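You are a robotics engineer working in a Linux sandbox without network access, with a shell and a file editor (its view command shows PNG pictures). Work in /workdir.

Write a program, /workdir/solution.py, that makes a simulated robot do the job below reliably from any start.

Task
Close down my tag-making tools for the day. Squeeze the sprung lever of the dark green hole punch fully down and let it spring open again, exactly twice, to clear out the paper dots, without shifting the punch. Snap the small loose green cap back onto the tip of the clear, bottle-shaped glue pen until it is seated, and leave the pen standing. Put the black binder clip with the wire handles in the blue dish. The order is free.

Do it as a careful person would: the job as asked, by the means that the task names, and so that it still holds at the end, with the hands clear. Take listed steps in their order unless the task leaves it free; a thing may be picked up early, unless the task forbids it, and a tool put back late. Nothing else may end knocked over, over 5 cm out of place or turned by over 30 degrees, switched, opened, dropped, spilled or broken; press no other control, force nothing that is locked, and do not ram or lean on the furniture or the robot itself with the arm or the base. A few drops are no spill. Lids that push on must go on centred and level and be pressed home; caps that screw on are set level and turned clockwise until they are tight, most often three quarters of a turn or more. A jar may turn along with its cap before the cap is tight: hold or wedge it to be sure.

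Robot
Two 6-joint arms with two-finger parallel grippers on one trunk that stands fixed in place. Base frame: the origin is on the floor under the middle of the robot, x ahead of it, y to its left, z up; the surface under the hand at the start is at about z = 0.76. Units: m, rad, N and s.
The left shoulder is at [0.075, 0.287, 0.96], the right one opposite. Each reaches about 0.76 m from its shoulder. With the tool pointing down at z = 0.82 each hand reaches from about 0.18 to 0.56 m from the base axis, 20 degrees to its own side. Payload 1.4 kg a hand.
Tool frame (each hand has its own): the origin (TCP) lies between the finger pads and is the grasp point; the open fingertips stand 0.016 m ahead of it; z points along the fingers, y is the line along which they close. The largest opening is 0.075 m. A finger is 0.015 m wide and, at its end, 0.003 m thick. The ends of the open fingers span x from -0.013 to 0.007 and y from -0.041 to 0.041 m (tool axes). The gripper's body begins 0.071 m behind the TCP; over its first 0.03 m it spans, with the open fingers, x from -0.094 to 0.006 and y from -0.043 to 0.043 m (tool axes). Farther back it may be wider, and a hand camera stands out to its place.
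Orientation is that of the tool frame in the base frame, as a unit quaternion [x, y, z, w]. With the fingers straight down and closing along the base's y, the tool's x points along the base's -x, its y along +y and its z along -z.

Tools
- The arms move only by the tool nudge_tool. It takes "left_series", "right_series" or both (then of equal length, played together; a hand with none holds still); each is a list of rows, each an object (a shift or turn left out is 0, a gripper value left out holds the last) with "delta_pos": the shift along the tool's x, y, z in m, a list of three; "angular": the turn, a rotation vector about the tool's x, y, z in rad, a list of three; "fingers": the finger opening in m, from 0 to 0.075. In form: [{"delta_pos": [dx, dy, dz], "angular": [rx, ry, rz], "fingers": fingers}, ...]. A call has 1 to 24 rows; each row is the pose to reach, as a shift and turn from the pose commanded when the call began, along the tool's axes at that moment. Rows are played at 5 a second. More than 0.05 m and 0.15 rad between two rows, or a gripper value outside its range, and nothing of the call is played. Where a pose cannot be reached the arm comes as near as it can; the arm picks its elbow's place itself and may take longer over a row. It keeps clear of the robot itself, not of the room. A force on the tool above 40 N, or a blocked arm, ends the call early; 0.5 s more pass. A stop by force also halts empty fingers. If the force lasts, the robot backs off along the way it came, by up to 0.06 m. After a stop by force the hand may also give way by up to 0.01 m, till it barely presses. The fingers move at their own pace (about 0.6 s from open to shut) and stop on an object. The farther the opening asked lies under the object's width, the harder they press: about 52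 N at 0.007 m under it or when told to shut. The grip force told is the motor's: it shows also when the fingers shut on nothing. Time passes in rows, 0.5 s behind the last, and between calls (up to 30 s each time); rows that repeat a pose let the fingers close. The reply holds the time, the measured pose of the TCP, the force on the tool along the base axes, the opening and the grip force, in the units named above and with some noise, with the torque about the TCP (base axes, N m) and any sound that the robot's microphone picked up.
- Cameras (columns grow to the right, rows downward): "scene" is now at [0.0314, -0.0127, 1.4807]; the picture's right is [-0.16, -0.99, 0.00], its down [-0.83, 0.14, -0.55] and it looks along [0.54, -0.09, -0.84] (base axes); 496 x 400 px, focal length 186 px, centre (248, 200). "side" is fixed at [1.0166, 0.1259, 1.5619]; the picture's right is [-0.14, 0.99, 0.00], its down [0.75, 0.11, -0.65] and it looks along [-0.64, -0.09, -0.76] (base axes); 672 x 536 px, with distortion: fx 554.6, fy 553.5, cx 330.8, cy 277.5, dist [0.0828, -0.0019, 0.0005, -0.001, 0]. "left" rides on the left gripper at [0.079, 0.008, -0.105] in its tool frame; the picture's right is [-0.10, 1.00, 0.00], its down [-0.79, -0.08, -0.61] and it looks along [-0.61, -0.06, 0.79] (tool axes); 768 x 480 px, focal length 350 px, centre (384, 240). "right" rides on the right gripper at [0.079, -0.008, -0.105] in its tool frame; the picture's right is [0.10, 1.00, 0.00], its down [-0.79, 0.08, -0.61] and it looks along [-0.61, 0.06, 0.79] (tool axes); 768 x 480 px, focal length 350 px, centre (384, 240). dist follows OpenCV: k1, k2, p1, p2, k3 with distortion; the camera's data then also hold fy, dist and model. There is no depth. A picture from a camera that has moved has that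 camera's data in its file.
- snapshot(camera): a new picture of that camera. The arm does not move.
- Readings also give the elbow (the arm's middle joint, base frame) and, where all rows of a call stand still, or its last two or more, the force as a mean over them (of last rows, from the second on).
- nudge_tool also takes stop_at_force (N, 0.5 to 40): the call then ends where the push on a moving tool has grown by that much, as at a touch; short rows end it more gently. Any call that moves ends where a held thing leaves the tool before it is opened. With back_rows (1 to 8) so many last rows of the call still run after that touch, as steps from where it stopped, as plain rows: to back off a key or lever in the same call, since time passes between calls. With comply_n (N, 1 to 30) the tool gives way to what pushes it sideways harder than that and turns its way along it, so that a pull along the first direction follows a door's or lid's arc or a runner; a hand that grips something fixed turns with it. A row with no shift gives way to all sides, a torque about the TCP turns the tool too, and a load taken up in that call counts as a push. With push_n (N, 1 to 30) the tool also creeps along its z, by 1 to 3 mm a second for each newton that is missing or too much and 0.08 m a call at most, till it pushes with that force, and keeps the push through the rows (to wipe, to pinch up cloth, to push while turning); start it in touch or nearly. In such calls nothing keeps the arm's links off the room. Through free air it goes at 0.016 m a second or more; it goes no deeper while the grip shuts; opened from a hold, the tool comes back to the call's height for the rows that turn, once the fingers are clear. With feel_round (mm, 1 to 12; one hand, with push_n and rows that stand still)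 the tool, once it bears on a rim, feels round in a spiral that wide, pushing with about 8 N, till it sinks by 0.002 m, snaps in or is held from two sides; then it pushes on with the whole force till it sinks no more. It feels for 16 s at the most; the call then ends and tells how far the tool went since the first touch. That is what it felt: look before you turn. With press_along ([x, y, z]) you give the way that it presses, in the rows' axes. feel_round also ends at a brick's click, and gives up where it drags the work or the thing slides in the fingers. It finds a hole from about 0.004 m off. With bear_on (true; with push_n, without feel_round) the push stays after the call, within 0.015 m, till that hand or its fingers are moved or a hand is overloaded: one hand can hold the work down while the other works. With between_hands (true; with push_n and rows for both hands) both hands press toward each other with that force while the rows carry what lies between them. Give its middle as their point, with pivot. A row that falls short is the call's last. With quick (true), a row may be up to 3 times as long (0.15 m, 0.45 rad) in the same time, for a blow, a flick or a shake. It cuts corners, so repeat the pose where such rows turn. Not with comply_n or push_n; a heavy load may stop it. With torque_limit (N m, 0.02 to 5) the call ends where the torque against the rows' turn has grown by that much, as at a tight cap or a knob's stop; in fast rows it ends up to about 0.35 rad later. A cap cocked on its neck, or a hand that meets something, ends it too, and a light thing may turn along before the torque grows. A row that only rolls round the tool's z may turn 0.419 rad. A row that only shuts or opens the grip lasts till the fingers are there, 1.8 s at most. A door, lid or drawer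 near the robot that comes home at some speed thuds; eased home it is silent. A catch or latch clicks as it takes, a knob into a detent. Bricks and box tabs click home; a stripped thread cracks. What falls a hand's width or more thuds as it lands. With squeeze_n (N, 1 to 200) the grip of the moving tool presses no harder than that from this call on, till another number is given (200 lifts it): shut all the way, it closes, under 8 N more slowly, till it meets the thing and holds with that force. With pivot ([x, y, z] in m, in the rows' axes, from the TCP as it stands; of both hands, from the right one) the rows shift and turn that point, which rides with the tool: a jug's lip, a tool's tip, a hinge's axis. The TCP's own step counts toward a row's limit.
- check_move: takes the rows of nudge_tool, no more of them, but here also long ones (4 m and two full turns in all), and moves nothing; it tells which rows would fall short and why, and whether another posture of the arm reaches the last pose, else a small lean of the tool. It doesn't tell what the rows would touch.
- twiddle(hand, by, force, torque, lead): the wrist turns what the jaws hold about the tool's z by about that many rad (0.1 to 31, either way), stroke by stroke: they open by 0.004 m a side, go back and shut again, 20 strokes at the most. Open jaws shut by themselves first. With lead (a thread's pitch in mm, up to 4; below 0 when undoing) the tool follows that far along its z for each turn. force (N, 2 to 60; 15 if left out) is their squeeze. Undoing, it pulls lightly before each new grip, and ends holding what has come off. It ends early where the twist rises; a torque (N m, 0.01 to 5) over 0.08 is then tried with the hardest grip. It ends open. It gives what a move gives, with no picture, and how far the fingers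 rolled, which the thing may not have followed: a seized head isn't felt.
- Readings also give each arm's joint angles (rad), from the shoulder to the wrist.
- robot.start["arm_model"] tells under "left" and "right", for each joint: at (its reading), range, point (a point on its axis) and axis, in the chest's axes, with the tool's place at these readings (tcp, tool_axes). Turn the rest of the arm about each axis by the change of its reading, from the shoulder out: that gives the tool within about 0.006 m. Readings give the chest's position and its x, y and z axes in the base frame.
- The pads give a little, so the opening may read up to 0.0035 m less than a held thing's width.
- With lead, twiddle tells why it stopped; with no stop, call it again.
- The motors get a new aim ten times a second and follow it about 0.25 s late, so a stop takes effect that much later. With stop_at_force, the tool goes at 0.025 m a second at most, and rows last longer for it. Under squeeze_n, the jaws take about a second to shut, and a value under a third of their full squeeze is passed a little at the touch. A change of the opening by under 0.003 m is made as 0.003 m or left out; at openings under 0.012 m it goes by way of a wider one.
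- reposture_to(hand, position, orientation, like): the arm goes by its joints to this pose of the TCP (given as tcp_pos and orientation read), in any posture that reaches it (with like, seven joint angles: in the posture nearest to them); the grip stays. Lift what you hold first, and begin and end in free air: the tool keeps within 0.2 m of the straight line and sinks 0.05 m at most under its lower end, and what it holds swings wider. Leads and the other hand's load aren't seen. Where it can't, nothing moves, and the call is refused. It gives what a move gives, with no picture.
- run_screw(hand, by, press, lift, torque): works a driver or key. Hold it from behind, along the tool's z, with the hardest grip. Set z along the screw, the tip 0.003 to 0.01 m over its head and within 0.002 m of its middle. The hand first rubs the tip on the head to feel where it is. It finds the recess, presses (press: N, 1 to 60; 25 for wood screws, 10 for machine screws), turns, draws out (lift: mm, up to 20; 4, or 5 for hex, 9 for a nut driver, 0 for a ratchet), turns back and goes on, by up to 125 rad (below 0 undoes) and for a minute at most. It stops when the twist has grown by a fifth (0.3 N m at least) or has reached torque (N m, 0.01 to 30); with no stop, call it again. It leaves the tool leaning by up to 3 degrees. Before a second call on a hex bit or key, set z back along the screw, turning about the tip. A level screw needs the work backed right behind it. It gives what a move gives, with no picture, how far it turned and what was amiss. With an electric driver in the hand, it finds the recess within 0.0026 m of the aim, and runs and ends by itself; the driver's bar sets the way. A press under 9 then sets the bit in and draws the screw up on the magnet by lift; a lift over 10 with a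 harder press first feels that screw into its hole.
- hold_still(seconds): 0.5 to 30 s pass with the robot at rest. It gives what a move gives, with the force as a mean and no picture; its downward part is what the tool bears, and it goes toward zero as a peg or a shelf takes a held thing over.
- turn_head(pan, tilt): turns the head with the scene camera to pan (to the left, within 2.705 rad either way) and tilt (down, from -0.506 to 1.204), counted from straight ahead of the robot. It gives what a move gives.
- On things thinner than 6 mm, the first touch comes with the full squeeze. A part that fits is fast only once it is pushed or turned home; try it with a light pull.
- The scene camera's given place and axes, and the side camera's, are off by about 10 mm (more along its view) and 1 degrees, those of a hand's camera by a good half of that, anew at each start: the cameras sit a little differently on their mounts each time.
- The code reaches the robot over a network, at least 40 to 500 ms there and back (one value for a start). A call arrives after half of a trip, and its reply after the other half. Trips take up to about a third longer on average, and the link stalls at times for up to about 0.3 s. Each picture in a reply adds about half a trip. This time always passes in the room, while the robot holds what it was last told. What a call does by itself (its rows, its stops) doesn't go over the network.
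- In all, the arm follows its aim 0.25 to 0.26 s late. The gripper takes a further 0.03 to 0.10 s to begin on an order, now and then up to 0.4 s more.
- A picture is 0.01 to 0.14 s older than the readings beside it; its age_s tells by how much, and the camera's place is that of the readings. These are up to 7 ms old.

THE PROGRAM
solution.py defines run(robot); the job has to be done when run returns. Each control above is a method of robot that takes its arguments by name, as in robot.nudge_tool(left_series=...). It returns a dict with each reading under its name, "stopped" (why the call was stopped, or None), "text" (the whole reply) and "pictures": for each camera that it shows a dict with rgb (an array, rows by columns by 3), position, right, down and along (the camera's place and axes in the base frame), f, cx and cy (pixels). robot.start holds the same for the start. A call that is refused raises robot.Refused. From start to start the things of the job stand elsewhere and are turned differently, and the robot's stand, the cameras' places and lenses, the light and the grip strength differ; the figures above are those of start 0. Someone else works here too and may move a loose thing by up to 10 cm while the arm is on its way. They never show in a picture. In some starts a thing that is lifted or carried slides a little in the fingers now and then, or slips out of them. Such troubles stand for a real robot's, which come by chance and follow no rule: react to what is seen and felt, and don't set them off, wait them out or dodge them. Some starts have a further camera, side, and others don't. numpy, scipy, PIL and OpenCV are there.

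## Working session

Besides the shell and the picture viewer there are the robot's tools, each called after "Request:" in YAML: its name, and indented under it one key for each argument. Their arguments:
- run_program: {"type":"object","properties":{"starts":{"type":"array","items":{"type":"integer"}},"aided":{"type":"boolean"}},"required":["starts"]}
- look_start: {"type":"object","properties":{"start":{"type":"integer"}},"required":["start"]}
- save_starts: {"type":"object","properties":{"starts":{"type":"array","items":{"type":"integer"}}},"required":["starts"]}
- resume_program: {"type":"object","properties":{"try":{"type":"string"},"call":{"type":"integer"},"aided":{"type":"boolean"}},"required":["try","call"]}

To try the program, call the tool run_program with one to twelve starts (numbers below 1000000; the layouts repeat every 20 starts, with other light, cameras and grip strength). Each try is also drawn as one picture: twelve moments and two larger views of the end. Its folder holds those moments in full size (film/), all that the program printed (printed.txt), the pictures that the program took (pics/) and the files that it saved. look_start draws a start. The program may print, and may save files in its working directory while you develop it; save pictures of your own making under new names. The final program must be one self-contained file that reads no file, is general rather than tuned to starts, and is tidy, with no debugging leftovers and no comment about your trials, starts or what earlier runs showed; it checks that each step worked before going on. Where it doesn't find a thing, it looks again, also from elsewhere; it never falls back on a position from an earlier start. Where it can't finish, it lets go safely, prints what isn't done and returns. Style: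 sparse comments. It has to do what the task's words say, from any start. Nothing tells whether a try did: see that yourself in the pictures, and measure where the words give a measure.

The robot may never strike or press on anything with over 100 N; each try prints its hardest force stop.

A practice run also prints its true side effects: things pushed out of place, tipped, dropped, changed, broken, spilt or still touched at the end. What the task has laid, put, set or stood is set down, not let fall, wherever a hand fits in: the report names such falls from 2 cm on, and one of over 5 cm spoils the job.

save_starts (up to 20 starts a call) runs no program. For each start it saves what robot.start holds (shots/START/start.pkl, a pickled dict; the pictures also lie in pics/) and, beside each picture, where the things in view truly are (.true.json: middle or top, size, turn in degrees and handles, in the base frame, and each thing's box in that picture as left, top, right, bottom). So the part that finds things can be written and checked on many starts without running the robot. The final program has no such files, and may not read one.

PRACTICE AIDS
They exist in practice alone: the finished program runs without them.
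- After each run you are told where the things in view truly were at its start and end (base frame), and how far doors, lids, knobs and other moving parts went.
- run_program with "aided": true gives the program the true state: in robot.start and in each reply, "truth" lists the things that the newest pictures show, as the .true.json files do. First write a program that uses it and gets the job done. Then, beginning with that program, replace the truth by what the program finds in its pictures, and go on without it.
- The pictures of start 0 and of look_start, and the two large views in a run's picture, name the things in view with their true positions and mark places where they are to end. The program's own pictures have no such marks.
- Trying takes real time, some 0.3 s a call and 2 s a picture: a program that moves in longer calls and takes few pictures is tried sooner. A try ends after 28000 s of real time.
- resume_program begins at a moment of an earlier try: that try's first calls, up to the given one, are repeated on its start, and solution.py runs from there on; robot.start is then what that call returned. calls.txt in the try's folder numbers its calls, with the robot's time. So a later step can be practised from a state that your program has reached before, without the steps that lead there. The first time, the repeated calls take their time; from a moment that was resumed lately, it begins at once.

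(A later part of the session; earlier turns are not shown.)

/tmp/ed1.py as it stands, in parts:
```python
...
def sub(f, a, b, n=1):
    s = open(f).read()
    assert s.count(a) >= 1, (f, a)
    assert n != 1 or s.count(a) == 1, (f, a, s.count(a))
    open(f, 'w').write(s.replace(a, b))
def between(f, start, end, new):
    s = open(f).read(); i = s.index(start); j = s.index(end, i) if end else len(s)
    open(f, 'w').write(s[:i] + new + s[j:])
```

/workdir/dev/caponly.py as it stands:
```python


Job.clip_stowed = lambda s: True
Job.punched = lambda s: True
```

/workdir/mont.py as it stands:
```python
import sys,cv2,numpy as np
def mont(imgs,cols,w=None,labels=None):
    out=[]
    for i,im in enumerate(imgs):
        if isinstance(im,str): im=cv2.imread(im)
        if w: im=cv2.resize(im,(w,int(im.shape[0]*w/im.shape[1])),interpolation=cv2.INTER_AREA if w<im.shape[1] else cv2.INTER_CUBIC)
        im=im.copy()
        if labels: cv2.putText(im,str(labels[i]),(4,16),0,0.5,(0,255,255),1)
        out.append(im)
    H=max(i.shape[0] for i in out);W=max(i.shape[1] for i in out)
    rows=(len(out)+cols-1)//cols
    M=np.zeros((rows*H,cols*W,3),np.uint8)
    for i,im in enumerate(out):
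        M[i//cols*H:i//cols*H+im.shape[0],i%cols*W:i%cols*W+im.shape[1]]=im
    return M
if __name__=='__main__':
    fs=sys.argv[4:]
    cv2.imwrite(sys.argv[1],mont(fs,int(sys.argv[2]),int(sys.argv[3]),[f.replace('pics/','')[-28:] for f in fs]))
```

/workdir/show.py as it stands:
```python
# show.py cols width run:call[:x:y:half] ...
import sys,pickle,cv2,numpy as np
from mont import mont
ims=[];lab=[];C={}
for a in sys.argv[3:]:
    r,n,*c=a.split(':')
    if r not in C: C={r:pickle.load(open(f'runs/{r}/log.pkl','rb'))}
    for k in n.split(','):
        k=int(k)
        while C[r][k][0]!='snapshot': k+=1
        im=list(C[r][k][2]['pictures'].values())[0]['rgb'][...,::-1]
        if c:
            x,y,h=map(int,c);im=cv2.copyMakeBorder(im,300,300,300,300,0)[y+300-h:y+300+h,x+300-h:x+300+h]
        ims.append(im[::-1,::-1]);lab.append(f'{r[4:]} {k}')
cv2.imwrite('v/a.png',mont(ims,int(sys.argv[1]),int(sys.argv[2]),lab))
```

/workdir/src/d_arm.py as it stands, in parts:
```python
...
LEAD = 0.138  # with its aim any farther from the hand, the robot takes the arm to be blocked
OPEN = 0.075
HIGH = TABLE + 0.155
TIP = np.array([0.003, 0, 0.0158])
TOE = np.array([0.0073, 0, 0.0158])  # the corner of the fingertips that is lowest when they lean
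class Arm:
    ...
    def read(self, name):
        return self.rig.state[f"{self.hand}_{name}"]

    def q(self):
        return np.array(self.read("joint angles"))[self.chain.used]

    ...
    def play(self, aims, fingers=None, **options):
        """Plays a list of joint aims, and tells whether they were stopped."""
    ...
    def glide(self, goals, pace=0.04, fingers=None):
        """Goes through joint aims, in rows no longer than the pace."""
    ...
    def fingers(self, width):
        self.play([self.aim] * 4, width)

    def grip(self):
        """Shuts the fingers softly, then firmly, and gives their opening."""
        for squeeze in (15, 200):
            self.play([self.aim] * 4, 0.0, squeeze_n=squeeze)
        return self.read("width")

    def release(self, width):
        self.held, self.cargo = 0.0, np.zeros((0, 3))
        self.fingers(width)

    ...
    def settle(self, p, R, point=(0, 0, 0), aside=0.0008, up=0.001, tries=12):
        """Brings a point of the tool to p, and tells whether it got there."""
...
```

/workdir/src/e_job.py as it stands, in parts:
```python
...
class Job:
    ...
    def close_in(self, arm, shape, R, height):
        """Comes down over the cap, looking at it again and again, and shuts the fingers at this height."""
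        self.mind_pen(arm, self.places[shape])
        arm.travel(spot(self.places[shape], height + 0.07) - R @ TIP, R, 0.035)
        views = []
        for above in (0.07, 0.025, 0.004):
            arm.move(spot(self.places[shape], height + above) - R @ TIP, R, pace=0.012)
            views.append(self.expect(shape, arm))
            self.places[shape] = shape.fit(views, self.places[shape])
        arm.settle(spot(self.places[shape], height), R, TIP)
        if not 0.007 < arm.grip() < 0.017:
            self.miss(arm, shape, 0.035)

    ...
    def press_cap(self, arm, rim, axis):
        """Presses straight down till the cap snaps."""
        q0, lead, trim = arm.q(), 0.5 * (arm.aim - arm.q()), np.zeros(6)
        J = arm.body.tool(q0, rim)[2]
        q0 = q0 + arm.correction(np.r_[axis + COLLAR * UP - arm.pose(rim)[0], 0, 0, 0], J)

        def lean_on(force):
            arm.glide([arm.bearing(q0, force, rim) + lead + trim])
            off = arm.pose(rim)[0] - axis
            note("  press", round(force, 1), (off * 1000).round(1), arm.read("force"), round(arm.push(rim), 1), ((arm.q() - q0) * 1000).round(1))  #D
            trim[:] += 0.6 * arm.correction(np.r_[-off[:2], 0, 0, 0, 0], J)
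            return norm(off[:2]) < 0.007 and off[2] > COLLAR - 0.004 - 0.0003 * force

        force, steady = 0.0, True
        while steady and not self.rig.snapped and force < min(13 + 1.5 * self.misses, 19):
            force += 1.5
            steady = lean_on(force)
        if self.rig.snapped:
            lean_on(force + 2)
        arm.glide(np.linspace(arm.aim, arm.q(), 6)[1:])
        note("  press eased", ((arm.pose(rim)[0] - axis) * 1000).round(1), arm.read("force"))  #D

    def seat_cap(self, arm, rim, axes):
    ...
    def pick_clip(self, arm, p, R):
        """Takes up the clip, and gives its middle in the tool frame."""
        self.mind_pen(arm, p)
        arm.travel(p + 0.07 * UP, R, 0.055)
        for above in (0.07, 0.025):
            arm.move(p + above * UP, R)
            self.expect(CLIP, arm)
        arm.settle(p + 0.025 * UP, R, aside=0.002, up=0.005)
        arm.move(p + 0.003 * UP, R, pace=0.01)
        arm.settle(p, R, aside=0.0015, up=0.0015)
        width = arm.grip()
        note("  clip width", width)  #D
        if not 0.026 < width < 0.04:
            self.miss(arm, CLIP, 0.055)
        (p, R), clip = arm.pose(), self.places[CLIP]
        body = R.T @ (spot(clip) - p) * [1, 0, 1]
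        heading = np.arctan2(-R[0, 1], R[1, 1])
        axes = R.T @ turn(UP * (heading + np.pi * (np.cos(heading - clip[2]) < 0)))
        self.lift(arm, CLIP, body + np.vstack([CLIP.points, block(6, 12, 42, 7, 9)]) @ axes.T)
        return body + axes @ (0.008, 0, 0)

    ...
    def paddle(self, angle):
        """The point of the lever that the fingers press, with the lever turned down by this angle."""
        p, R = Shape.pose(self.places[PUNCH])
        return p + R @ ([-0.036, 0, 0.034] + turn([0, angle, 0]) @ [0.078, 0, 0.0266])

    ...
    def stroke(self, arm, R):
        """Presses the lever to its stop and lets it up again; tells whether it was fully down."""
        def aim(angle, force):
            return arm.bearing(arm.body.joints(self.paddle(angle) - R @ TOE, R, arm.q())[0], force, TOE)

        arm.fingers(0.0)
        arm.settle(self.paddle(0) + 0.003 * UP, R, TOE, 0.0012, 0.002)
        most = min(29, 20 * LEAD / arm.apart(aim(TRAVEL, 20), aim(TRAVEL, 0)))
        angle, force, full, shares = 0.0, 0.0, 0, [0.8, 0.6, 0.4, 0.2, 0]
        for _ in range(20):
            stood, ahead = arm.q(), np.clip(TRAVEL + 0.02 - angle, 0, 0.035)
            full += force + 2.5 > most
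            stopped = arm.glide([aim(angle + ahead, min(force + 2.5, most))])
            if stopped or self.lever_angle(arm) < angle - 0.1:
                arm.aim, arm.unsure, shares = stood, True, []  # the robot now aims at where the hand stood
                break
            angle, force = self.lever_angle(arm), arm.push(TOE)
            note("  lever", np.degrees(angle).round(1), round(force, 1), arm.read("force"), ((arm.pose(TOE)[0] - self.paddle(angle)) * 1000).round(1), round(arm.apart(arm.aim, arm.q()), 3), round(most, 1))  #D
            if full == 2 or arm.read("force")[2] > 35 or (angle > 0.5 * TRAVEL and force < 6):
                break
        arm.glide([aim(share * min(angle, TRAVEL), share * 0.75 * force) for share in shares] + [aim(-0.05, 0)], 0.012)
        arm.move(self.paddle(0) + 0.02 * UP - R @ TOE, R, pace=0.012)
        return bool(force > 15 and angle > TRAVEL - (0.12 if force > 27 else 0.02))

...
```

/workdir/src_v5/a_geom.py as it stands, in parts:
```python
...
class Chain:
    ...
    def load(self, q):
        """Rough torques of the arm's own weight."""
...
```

View /workdir/runs/029_start19/film.png

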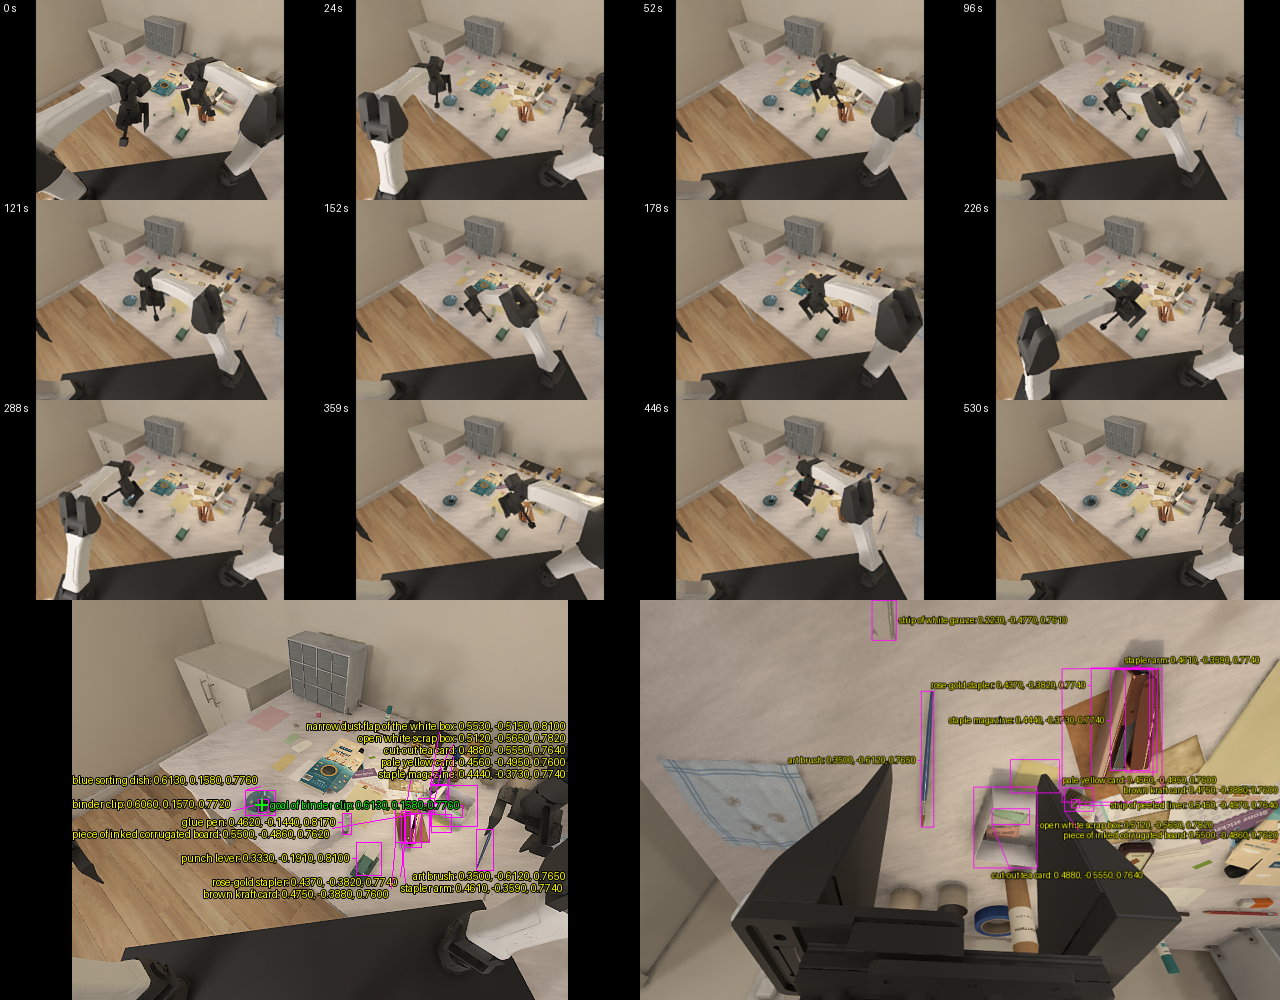

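```bash
cd /workdir && python3 show.py 3 420 029_start19:54,85:384:270:110 028_start139:54:384:270:110 && cat > solution.py <<'EOF'
def run(robot):
    def tell(r, tag):
        for t in r.get("truth", []):
            if "cap of the glue" in t["name"]:
                print(tag, t)
        print(tag, len(r.get("truth", [])))
    for pan, tilt in ((0, 0.9), (0.7, 0.9), (-0.7, 0.9), (0, 0.5), (1.5, 1.1), (-1.5, 1.1), (0, 1.2)):
        robot.turn_head(pan=pan, tilt=tilt)
        tell(robot.snapshot(camera="scene"), (pan, tilt))
    try:
        tell(robot.snapshot(camera="side"), "side")
    except robot.Refused as e:
        print(e)
EOF
```

```text
(no output)
```

Request:
resume_program:
  try: "029_start19"
  call: 91
  aided: true

```text
start 19: the program ran to its end; ended at 191 s after 15 calls; force stops 0; side effects: glue pen/cap tipped; picture: runs/030_start19/film.png
truly, at the start (base frame, m): punch lever middle [0.333, -0.191, 0.81], turned to -0.0 degrees (shut 0.0, open 22.0); glue pen middle [0.462, -0.144, 0.817], turned 3.0 degrees; binder clip middle [0.526, 0.082, 0.768], turned 74.0 degrees; blue sorting dish middle [0.614, 0.158, 0.776], turned 48.0 degrees; one-hole punch middle [0.322, -0.18, 0.78], turned -135.0 degrees; staple magazine middle [0.444, -0.373, 0.774], turned to -0.0 degrees (shut 0.0, open 4.0); stapler arm middle [0.461, -0.359, 0.774], turned to -0.0 degrees (shut 0.0, open 7.0); rose-gold stapler middle [0.437, -0.382, 0.774], turned -32.0 degrees; brown kraft card middle [0.475, -0.388, 0.76], turned -101.0 degrees; cap of the glue pen middle [0.481, -0.014, 0.769], turned -135.0 degrees; cream hang card with a checked header middle [0.582, -0.235, 0.762], turned -130.0 degrees; aged tan card middle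 [0.547, -0.356, 0.761], turned -180.0 degrees; strip of tape backing middle [0.555, -0.381, 0.762], its own corners [[0.557, -0.366, 0.763], [0.546, -0.392, 0.762], [0.552, -0.396, 0.762], [0.564, -0.368, 0.763]], 100% lying open; plain white card middle [0.608, -0.244, 0.76], turned -142.0 degrees; strip of white gauze middle [0.223, -0.477, 0.761], its own corners [[0.257, -0.412, 0.761], [0.16, -0.521, 0.76], [0.187, -0.544, 0.76], [0.283, -0.434, 0.762]], 96% lying open; pale yellow card middle [0.456, -0.495, 0.76], turned -141.0 degrees
truly, at the end (base frame, m): punch lever middle [0.333, -0.191, 0.81], turned to -0.0 degrees (shut 0.0, open 22.0); glue pen middle [0.462, -0.144, 0.817], turned 3.0 degrees; binder clip middle [0.526, 0.082, 0.768], turned 74.0 degrees; blue sorting dish middle [0.614, 0.158, 0.776], turned 48.0 degrees; one-hole punch middle [0.322, -0.18, 0.78], turned -135.0 degrees; blue side tab of the game carton middle [0.661, -0.14, 0.772], turned to -0.0 degrees (shut -5.0, open 150.0); cream hang card with a checked header middle [0.582, -0.235, 0.762], turned -130.0 degrees; plain white card middle [0.608, -0.244, 0.76], turned -142.0 degrees; barcode flap of the game carton middle [0.701, -0.061, 0.772], turned to -0.0 degrees (shut -5.0, open 150.0); windmill postage stamp middle [0.658, -0.266, 0.762], turned -131.0 degrees; stapler arm middle [0.461, -0.359, 0.774], turned to -0.0 degrees (shut 0.0, open 7.0); plum-headed sticker card sealed in its sleeve middle [0.673, -0.281, 0.761], turned -177.0 degrees; aged tan card middle [0.547, -0.356, 0.761], turned -180.0 degrees; staple magazine middle [0.444, -0.373, 0.774], turned to -0.0 degrees (shut 0.0, open 4.0); rose-gold stapler middle [0.437, -0.382, 0.774], turned -32.0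 degrees; brown kraft card middle [0.475, -0.388, 0.76], turned -101.0 degrees
truly, parts that move: punch lever turns from 0 (shut) to 22 (open) degrees: -0 at the start, -0 to -0 on the way, -0 at the end; staple magazine turns from 0 (shut) to 4 (open) degrees: -0 at the start, -0 to -0 on the way, -0 at the end; stapler arm turns from 0 (shut) to 7 (open) degrees: -0 at the start, -0 to -0 on the way, -0 at the end; narrow dust flap of the white box turns from 155 (shut) to 0 (open) degrees: -0 at the start, -0 to -0 on the way, -0 at the end; barcode flap of the game carton turns from -5 (shut) to 150 (open) degrees: -0 at the start, -0 to -0 on the way, -0 at the end; blue side tab of the game carton turns from -5 (shut) to 150 (open) degrees: -0 at the start, -0 to -0 on the way, -0 at the end
(0, 0.9) 16
(0.7, 0.9) 16
(-0.7, 0.9) 16
(0, 0.5) 16
(1.5, 1.1) 16
(-1.5, 1.1) 16
(0, 1.2) 16
side 16
```

View /workdir/v/a.png

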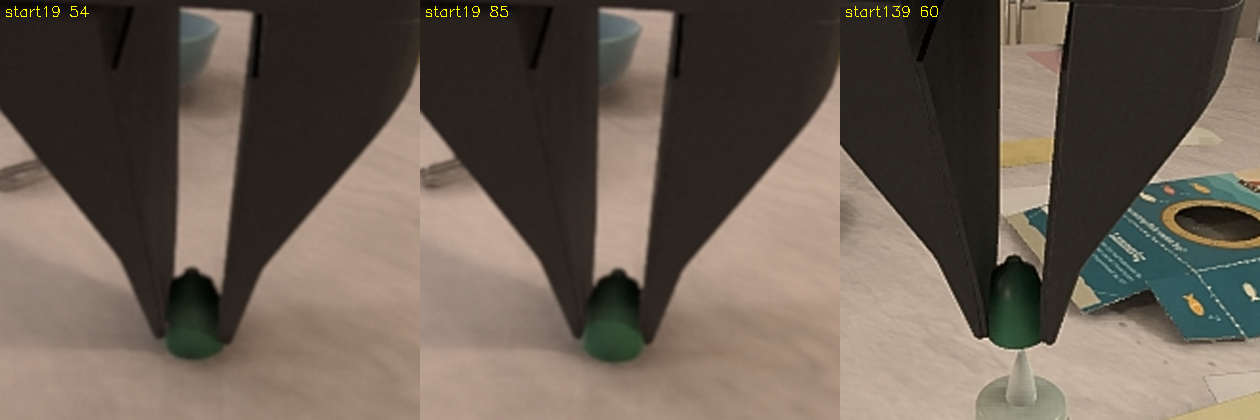

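```bash
cd /workdir && ls runs/030_start19/pics runs/029_start19/pics | head -30; python3 - <<'EOF'
import cv2,glob,numpy as np,pickle
L=pickle.load(open('runs/029_start19/log.pkl','rb'))
a=L[0][2]['pictures']['side']['rgb'][...,::-1]
b=cv2.imread(sorted(glob.glob('runs/030_start19/pics/*side*.png'))[-1])
d=np.abs(cv2.GaussianBlur(a,(0,0),1).astype(int)-cv2.GaussianBlur(b,(0,0),1)).max(axis=2)
cv2.imwrite('v/a.png',np.hstack([b,cv2.cvtColor(np.clip(d*4,0,255).astype(np.uint8),cv2.COLOR_GRAY2BGR)]))
EOF
```

```text
runs/029_start19/pics:
000_left.json
000_left.png
000_right.json
000_right.png
000_scene.json
000_scene.png
000_side.json
000_side.png
004_left.json
004_left.png
006_left.json
006_left.png
009_left.json
009_left.png
011_left.json
011_left.png
014_left.json
014_left.png
016_left.json
016_left.png
019_left.json
019_left.png
021_left.json
021_left.png
025_right.json
025_right.png
028_right.json
028_right.png
030_right.json
```

View /workdir/v/a.png

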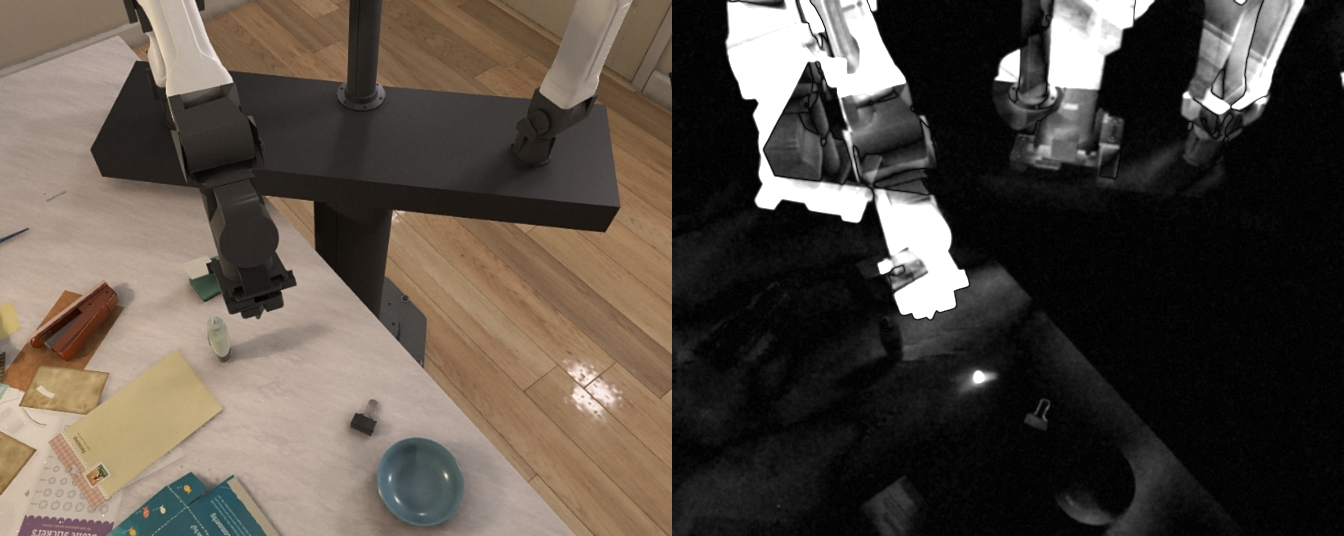

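```bash
cd /workdir && python3 - <<'EOF'
import cv2,glob,numpy as np,pickle
a=cv2.imread('runs/028_start139/film/'+sorted(__import__('os').listdir('runs/028_start139/film'))[-1])
a=cv2.imread('runs/029_start19/film/03_96s.png');b=cv2.imread('runs/029_start19/film/11_530s.png')
d=np.abs(cv2.GaussianBlur(a,(0,0),0.7).astype(int)-cv2.GaussianBlur(b,(0,0),0.7)).max(axis=2)
im=np.hstack([b[40:330,100:],cv2.cvtColor(np.clip(d*5,0,255).astype(np.uint8),cv2.COLOR_GRAY2BGR)[40:330,100:]])
cv2.imwrite('v/a.png',cv2.resize(im,None,fx=1.8,fy=1.8,interpolation=cv2.INTER_CUBIC))
EOF
```

```text
(no output)
```

View /workdir/v/a.png

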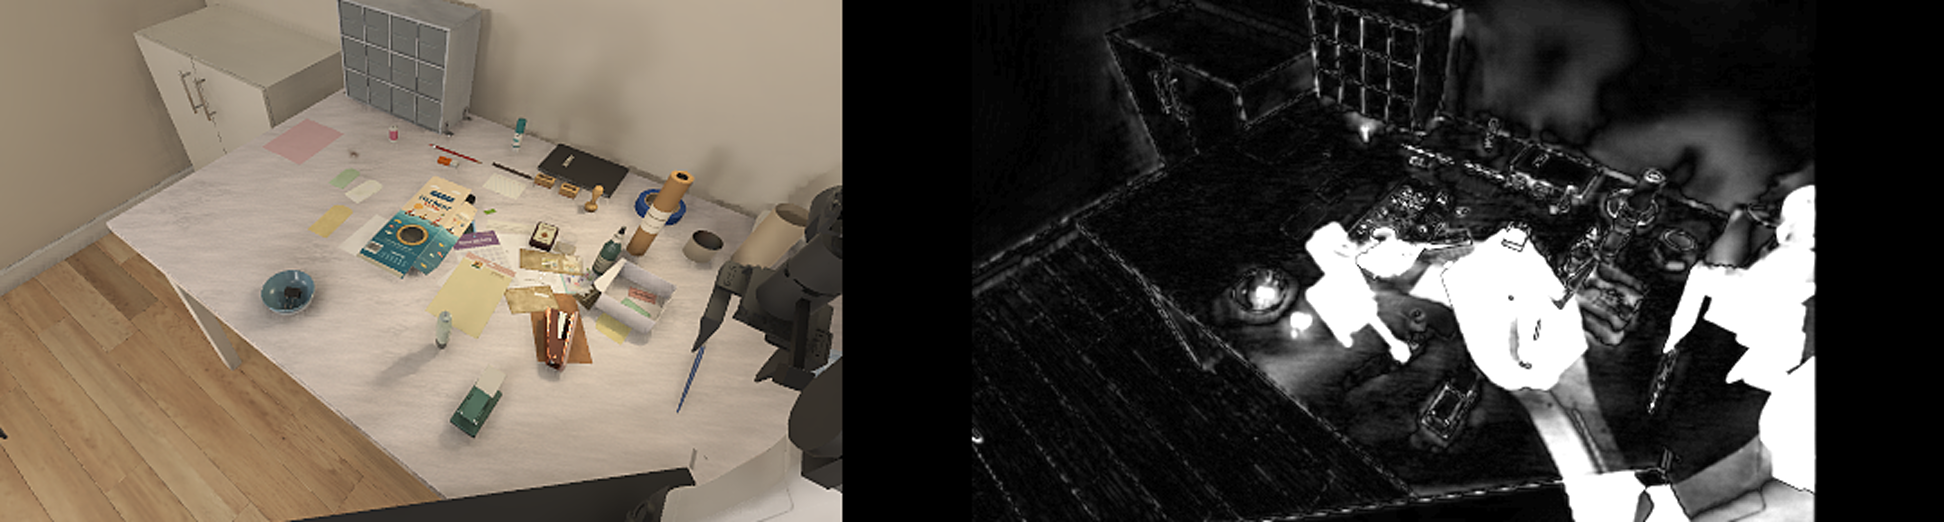

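```bash
cd /workdir && python3 - <<'EOF'
import pickle
L=pickle.load(open('runs/029_start19/log.pkl','rb'))
rows=L[89][1]['right_series']
open('solution.py','w').write(f'''ROWS={rows!r}
def run(robot):
    def tell(r):
        print(r.get("t"), r.get("right_width"), r.get("right_grasp_force"), r.get("stopped"), [l for l in r["text"].splitlines() if "heard" in l],
              [t["middle"] for t in r.get("truth", []) if "cap of the glue" in t["name"]])
    tell(robot.nudge_tool(right_series=[dict(fingers=0.0)]*3, squeeze_n=10))
    tell(robot.nudge_tool(right_series=ROWS))
    tell(robot.snapshot(camera="right"))
    back=[dict(delta_pos=[0,0.03*s,0]) for s in (1,2,3,2,1,0,1,2,3,2,1,0,0)]
    for i in range(4): tell(robot.nudge_tool(right_series=back))
    tell(robot.snapshot(camera="right"))
    tell(robot.snapshot(camera="side"))
''')
EOF
```

```text
(no output)
```

Request:
resume_program:
  try: "029_start19"
  call: 88
  aided: true

```text
start 19: the program crashed; ended at 169 s after 1 calls; force stops 0; side effects: glue pen/cap is still touched; picture: runs/031_start19/film.png
truly, at the start (base frame, m): punch lever middle [0.333, -0.191, 0.81], turned to -0.0 degrees (shut 0.0, open 22.0); glue pen middle [0.462, -0.144, 0.817], turned 3.0 degrees; binder clip middle [0.526, 0.082, 0.768], turned 74.0 degrees; blue sorting dish middle [0.614, 0.158, 0.776], turned 48.0 degrees; one-hole punch middle [0.322, -0.18, 0.78], turned -135.0 degrees; staple magazine middle [0.444, -0.373, 0.774], turned to -0.0 degrees (shut 0.0, open 4.0); stapler arm middle [0.461, -0.359, 0.774], turned to -0.0 degrees (shut 0.0, open 7.0); rose-gold stapler middle [0.437, -0.382, 0.774], turned -32.0 degrees; brown kraft card middle [0.475, -0.388, 0.76],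 turned -101.0 degrees; cap of the glue pen middle [0.481, -0.014, 0.769], turned -135.0 degrees; cream hang card with a checked header middle [0.582, -0.235, 0.762], turned -130.0 degrees; aged tan card middle [0.547, -0.356, 0.761], turned -180.0 degrees; strip of tape backing middle [0.555, -0.381, 0.762], its own corners [[0.557, -0.366, 0.763], [0.546, -0.392, 0.762], [0.552, -0.396, 0.762], [0.564, -0.368, 0.763]], 100% lying open; plain white card middle [0.608, -0.244, 0.76], turned -142.0 degrees; strip of white gauze middle [0.223, -0.477, 0.761], its own corners [[0.257, -0.412, 0.761], [0.16, -0.521, 0.76], [0.187, -0.544, 0.76], [0.283, -0.434, 0.762]], 96% lying open; pale yellow card middle [0.456, -0.495, 0.76], turned -141.0 degrees
truly, at the end (base frame, m): punch lever middle [0.333, -0.191, 0.81], turned to -0.0 degrees (shut 0.0, open 22.0); glue pen middle [0.462, -0.144, 0.817], turned 3.0 degrees; binder clip middle [0.526, 0.082, 0.768], turned 74.0 degrees; blue sorting dish middle [0.614, 0.158, 0.776], turned 48.0 degrees; cap of the glue pen middle [0.475, -0.019, 0.921], turned -133.0 degrees; one-hole punch middle [0.322, -0.18, 0.78], turned -135.0 degrees; blue side tab of the game carton middle [0.661, -0.14, 0.772], turned to -0.0 degrees (shut -5.0, open 150.0); barcode flap of the game carton middle [0.701, -0.061, 0.772], turned to -0.0 degrees (shut -5.0, open 150.0); cream hang card with a checked header middle [0.582, -0.235, 0.762], turned -130.0 degrees; plain white card middle [0.608, -0.244, 0.76], turned -142.0 degrees; windmill postage stamp middle [0.658, -0.266, 0.762], turned -131.0 degrees; long white offcut middle [0.785, -0.027, 0.76], turned -134.0 degrees; plum-headed sticker card sealed in its sleeve middle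 [0.673, -0.281, 0.761], turned -177.0 degrees; stapler arm middle [0.461, -0.359, 0.774], turned to -0.0 degrees (shut 0.0, open 7.0); aged tan card middle [0.547, -0.356, 0.761], turned -180.0 degrees; flattened game carton middle [0.787, -0.167, 0.77], turned -135.0 degrees
truly, parts that move: punch lever turns from 0 (shut) to 22 (open) degrees: -0 at the start, -0 to -0 on the way, -0 at the end; staple magazine turns from 0 (shut) to 4 (open) degrees: -0 at the start, -0 to -0 on the way, -0 at the end; stapler arm turns from 0 (shut) to 7 (open) degrees: -0 at the start, -0 to -0 on the way, -0 at the end; narrow dust flap of the white box turns from 155 (shut) to 0 (open) degrees: -0 at the start, -0 to -0 on the way, -0 at the end; barcode flap of the game carton turns from -5 (shut) to 150 (open) degrees: -0 at the start, -0 to -0 on the way, -0 at the end; blue side tab of the game carton turns from -5 (shut) to 150 (open) degrees: -0 at the start, -0 to -0 on the way, -0 at the end
Traceback (most recent call last):
  File "solution.py", line 6, in run
    tell(robot.nudge_tool(right_series=[dict(fingers=0.0)]*3, squeeze_n=10))
    ~~~~^^^^^^^^^^^^^^^^^^^^^^^^^^^^^^^^^^^^^^^^^^^^^^^^^^^^^^^^^^^^^^^^^^^^
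  File "solution.py", line 5, in tell
    [t["middle"] for t in r.get("truth", []) if "cap of the glue" in t["name"]])
     ~^^^^^^^^^^
KeyError: 'middle'
```

```bash
cd /workdir && sed -i 's/t\["middle"\]/(t.get("middle") or t.get("centre"))/' solution.py
```

```text
(no output)
```

Request:
resume_program:
  try: "029_start19"
  call: 88
  aided: true

```text
start 19: the program ran to its end; ended at 186 s after 9 calls; force stops 0; side effects: glue pen/cap is still touched; picture: runs/032_start19/film.png
truly, at the start (base frame, m): punch lever middle [0.333, -0.191, 0.81], turned to -0.0 degrees (shut 0.0, open 22.0); glue pen middle [0.462, -0.144, 0.817], turned 3.0 degrees; binder clip middle [0.526, 0.082, 0.768], turned 74.0 degrees; blue sorting dish middle [0.614, 0.158, 0.776], turned 48.0 degrees; one-hole punch middle [0.322, -0.18, 0.78], turned -135.0 degrees; staple magazine middle [0.444, -0.373, 0.774], turned to -0.0 degrees (shut 0.0, open 4.0); stapler arm middle [0.461, -0.359, 0.774], turned to -0.0 degrees (shut 0.0, open 7.0); rose-gold stapler middle [0.437, -0.382, 0.774], turned -32.0 degrees; brown kraft card middle [0.475, -0.388, 0.76], turned -101.0 degrees; cap of the glue pen middle [0.481, -0.014, 0.769], turned -135.0 degrees; cream hang card with a checked header middle [0.582, -0.235, 0.762], turned -130.0 degrees; aged tan card middle [0.547, -0.356, 0.761], turned -180.0 degrees; strip of tape backing middle [0.555, -0.381, 0.762], its own corners [[0.557, -0.366, 0.763], [0.546, -0.392, 0.762], [0.552, -0.396, 0.762], [0.564, -0.368, 0.763]], 100% lying open; plain white card middle [0.608, -0.244, 0.76], turned -142.0 degrees; strip of white gauze middle [0.223, -0.477, 0.761], its own corners [[0.257,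 -0.412, 0.761], [0.16, -0.521, 0.76], [0.187, -0.544, 0.76], [0.283, -0.434, 0.762]], 96% lying open; pale yellow card middle [0.456, -0.495, 0.76], turned -141.0 degrees
truly, at the end (base frame, m): punch lever middle [0.333, -0.191, 0.81], turned to -0.0 degrees (shut 0.0, open 22.0); glue pen middle [0.462, -0.144, 0.817], turned 3.0 degrees; binder clip middle [0.526, 0.082, 0.768], turned 74.0 degrees; blue sorting dish middle [0.614, 0.158, 0.776], turned 48.0 degrees; cap of the glue pen middle [0.462, -0.144, 0.924], turned -147.0 degrees; one-hole punch middle [0.322, -0.18, 0.78], turned -135.0 degrees; cream hang card with a checked header middle [0.582, -0.235, 0.762], turned -130.0 degrees; plain white card middle [0.608, -0.244, 0.76], turned -142.0 degrees; blue side tab of the game carton middle [0.661, -0.14, 0.772], turned to -0.0 degrees (shut -5.0, open 150.0); stapler arm middle [0.461, -0.359, 0.774], turned to -0.0 degrees (shut 0.0, open 7.0); staple magazine middle [0.444, -0.373, 0.774], turned to -0.0 degrees (shut 0.0, open 4.0); aged tan card middle [0.547, -0.356, 0.761], turned -180.0 degrees; windmill postage stamp middle [0.658, -0.266, 0.762], turned -131.0 degrees; rose-gold stapler middle [0.437, -0.382, 0.774], turned -32.0 degrees; brown kraft card middle [0.475, -0.388, 0.76], turned -101.0 degrees; barcode flap of the game carton middle [0.701, -0.061, 0.772], turned to -0.0 degrees (shut -5.0, open 150.0)
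truly, parts that move: punch lever turns from 0 (shut) to 22 (open) degrees: -0 at the start, -0 to -0 on the way, -0 at the end; staple magazine turns from 0 (shut) to 4 (open) degrees: -0 at the start, -0 to -0 on the way, -0 at the end; stapler arm turns from 0 (shut) to 7 (open) degrees: -0 at the start, -0 to -0 on the way, -0 at the end; blue side tab of the game carton turns from -5 (shut) to 150 (open) degrees: -0 at the start, -0 to -0 on the way, -0 at the end; barcode flap of the game carton turns from -5 (shut) to 150 (open) degrees: -0 at the start, -0 to -0 on the way, -0 at the end
168.4 0.012 12.7 None [] [[0.475, -0.019, 0.921]]
170.4 0.012 13.1 None [] [[0.459, -0.144, 0.923]]
None None None None [] [[0.459, -0.144, 0.922]]
174.3 0.012 12.7 None [] [[0.462, -0.148, 0.922]]
177.8 0.012 12.3 None [] [[0.462, -0.147, 0.922]]
181.2 0.012 12.5 None [] [[0.461, -0.146, 0.923]]
184.6 0.012 13.2 None [] [[0.462, -0.144, 0.924]]
None None None None [] [[0.462, -0.144, 0.924]]
None None None None [] [[0.462, -0.144, 0.924]]
```

```bash
cd /workdir && sed -i 's/squeeze_n=10)/squeeze_n=200)/' solution.py
```

```text
(no output)
```

Request:
resume_program:
  try: "029_start19"
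  call: 88
  aided: true

```text
start 19: the program ran to its end; ended at 186 s after 9 calls; force stops 0; side effects: glue pen/cap is still touched; picture: runs/033_start19/film.png
truly, at the start (base frame, m): punch lever middle [0.333, -0.191, 0.81], turned to -0.0 degrees (shut 0.0, open 22.0); glue pen middle [0.462, -0.144, 0.817], turned 3.0 degrees; binder clip middle [0.526, 0.082, 0.768], turned 74.0 degrees; blue sorting dish middle [0.614, 0.158, 0.776], turned 48.0 degrees; one-hole punch middle [0.322, -0.18, 0.78], turned -135.0 degrees; staple magazine middle [0.444, -0.373, 0.774], turned to -0.0 degrees (shut 0.0, open 4.0); stapler arm middle [0.461, -0.359, 0.774], turned to -0.0 degrees (shut 0.0, open 7.0); rose-gold stapler middle [0.437, -0.382, 0.774], turned -32.0 degrees; brown kraft card middle [0.475, -0.388, 0.76], turned -101.0 degrees; cap of the glue pen middle [0.481, -0.014, 0.769], turned -135.0 degrees; cream hang card with a checked header middle [0.582, -0.235, 0.762], turned -130.0 degrees; aged tan card middle [0.547, -0.356, 0.761], turned -180.0 degrees; strip of tape backing middle [0.555, -0.381, 0.762], its own corners [[0.557, -0.366, 0.763], [0.546, -0.392, 0.762], [0.552, -0.396, 0.762], [0.564, -0.368, 0.763]], 100% lying open; plain white card middle [0.608, -0.244, 0.76], turned -142.0 degrees; strip of white gauze middle [0.223, -0.477, 0.761], its own corners [[0.257, -0.412, 0.761], [0.16, -0.521, 0.76], [0.187, -0.544, 0.76], [0.283, -0.434, 0.762]], 96% lying open; pale yellow card middle [0.456, -0.495, 0.76], turned -141.0 degrees
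truly, at the end (base frame, m): punch lever middle [0.333, -0.191, 0.81], turned to -0.0 degrees (shut 0.0, open 22.0); glue pen middle [0.462, -0.144, 0.817], turned 3.0 degrees; binder clip middle [0.526, 0.082, 0.768], turned 74.0 degrees; blue sorting dish middle [0.614, 0.158, 0.776], turned 48.0 degrees; cap of the glue pen middle [0.459, -0.144, 0.917], turned -141.0 degrees; one-hole punch middle [0.322, -0.18, 0.78], turned -135.0 degrees; cream hang card with a checked header middle [0.582, -0.235, 0.762], turned -130.0 degrees; plain white card middle [0.608, -0.244, 0.76], turned -142.0 degrees; blue side tab of the game carton middle [0.661, -0.14, 0.772], turned to -0.0 degrees (shut -5.0, open 150.0); stapler arm middle [0.461, -0.359, 0.774], turned to -0.0 degrees (shut 0.0, open 7.0); staple magazine middle [0.444, -0.373, 0.774], turned to -0.0 degrees (shut 0.0, open 4.0); aged tan card middle [0.547, -0.356, 0.761], turned -180.0 degrees; windmill postage stamp middle [0.658, -0.266, 0.762], turned -131.0 degrees; rose-gold stapler middle [0.437, -0.382, 0.774], turned -32.0 degrees; brown kraft card middle [0.475, -0.388, 0.76], turned -101.0 degrees; barcode flap of the game carton middle [0.701, -0.061, 0.772], turned to -0.0 degrees (shut -5.0, open 150.0)
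truly, parts that move: punch lever turns from 0 (shut) to 22 (open) degrees: -0 at the start, -0 to -0 on the way, -0 at the end; staple magazine turns from 0 (shut) to 4 (open) degrees: -0 at the start, -0 to -0 on the way, -0 at the end; stapler arm turns from 0 (shut) to 7 (open) degrees: -0 at the start, -0 to -0 on the way, -0 at the end; blue side tab of the game carton turns from -5 (shut) to 150 (open) degrees: -0 at the start, -0 to -0 on the way, -0 at the end; barcode flap of the game carton turns from -5 (shut) to 150 (open) degrees: -0 at the start, -0 to -0 on the way, -0 at the end
168.4 0.0112 49.1 None [] [[0.475, -0.018, 0.919]]
170.4 0.0112 48.8 None [] [[0.46, -0.144, 0.923]]
None None None None [] [[0.46, -0.144, 0.923]]
174.4 0.0112 48.6 None [] [[0.463, -0.147, 0.923]]
177.8 0.009 49.6 None [] [[0.458, -0.148, 0.914]]
181.2 0.009 49.8 None [] [[0.459, -0.148, 0.915]]
184.6 0.009 50.5 None [] [[0.459, -0.144, 0.917]]
None None None None [] [[0.459, -0.144, 0.917]]
None None None None [] [[0.459, -0.144, 0.917]]
```

```bash
cd /workdir && cat > /tmp/e63.py <<'EOF'
exec(open('/tmp/ed1.py').read())
f='src/d_arm.py'
between(f,"    def grip(self):","    def release(",'''    def grip(self, squeeze):
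        """Shuts the fingers with this force, and gives their opening."""
        self.play([self.aim] * 4, 0.0, squeeze_n=squeeze)
        return self.read("width")

''')
sub(f,"OPEN = 0.075\n","OPEN = 0.075\nGENTLE, FIRM = 12, 200  # the tapered cap can shoot out of a firm grip\n")
f='src/e_job.py'
sub(f,"if not 0.007 < arm.grip() < 0.017:","if not 0.007 < arm.grip(GENTLE) < 0.017:")
sub(f,"        width = arm.grip()\n","        arm.grip(GENTLE)\n        width = arm.grip(FIRM)\n")
sub(f,"        arm.fingers(0.0)\n        arm.settle(self.paddle(0)","        arm.grip(FIRM)\n        arm.settle(self.paddle(0)")
sub(f,'''        """Presses straight down till the cap snaps."""
''','''        """Presses straight down till the cap snaps."""
        arm.grip(FIRM)
''')
sub(f,'''        arm.glide(np.linspace(arm.aim, arm.q(), 6)[1:])
''','''        arm.glide(np.linspace(arm.aim, arm.q(), 6)[1:])
        arm.grip(GENTLE)
''')
EOF
python3 /tmp/e63.py && grep -n "grip(" src/*.py && ./build.sh dev/rec.py dev/caponly.py
```

```text
src/d_arm.py:165:    def grip(self, squeeze):
src/e_job.py:274:        if not 0.007 < arm.grip(GENTLE) < 0.017:
src/e_job.py:353:        arm.grip(FIRM)
src/e_job.py:372:        arm.grip(GENTLE)
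src/e_job.py:521:        arm.grip(GENTLE)
src/e_job.py:522:        width = arm.grip(FIRM)
src/e_job.py:622:        arm.grip(FIRM)
```

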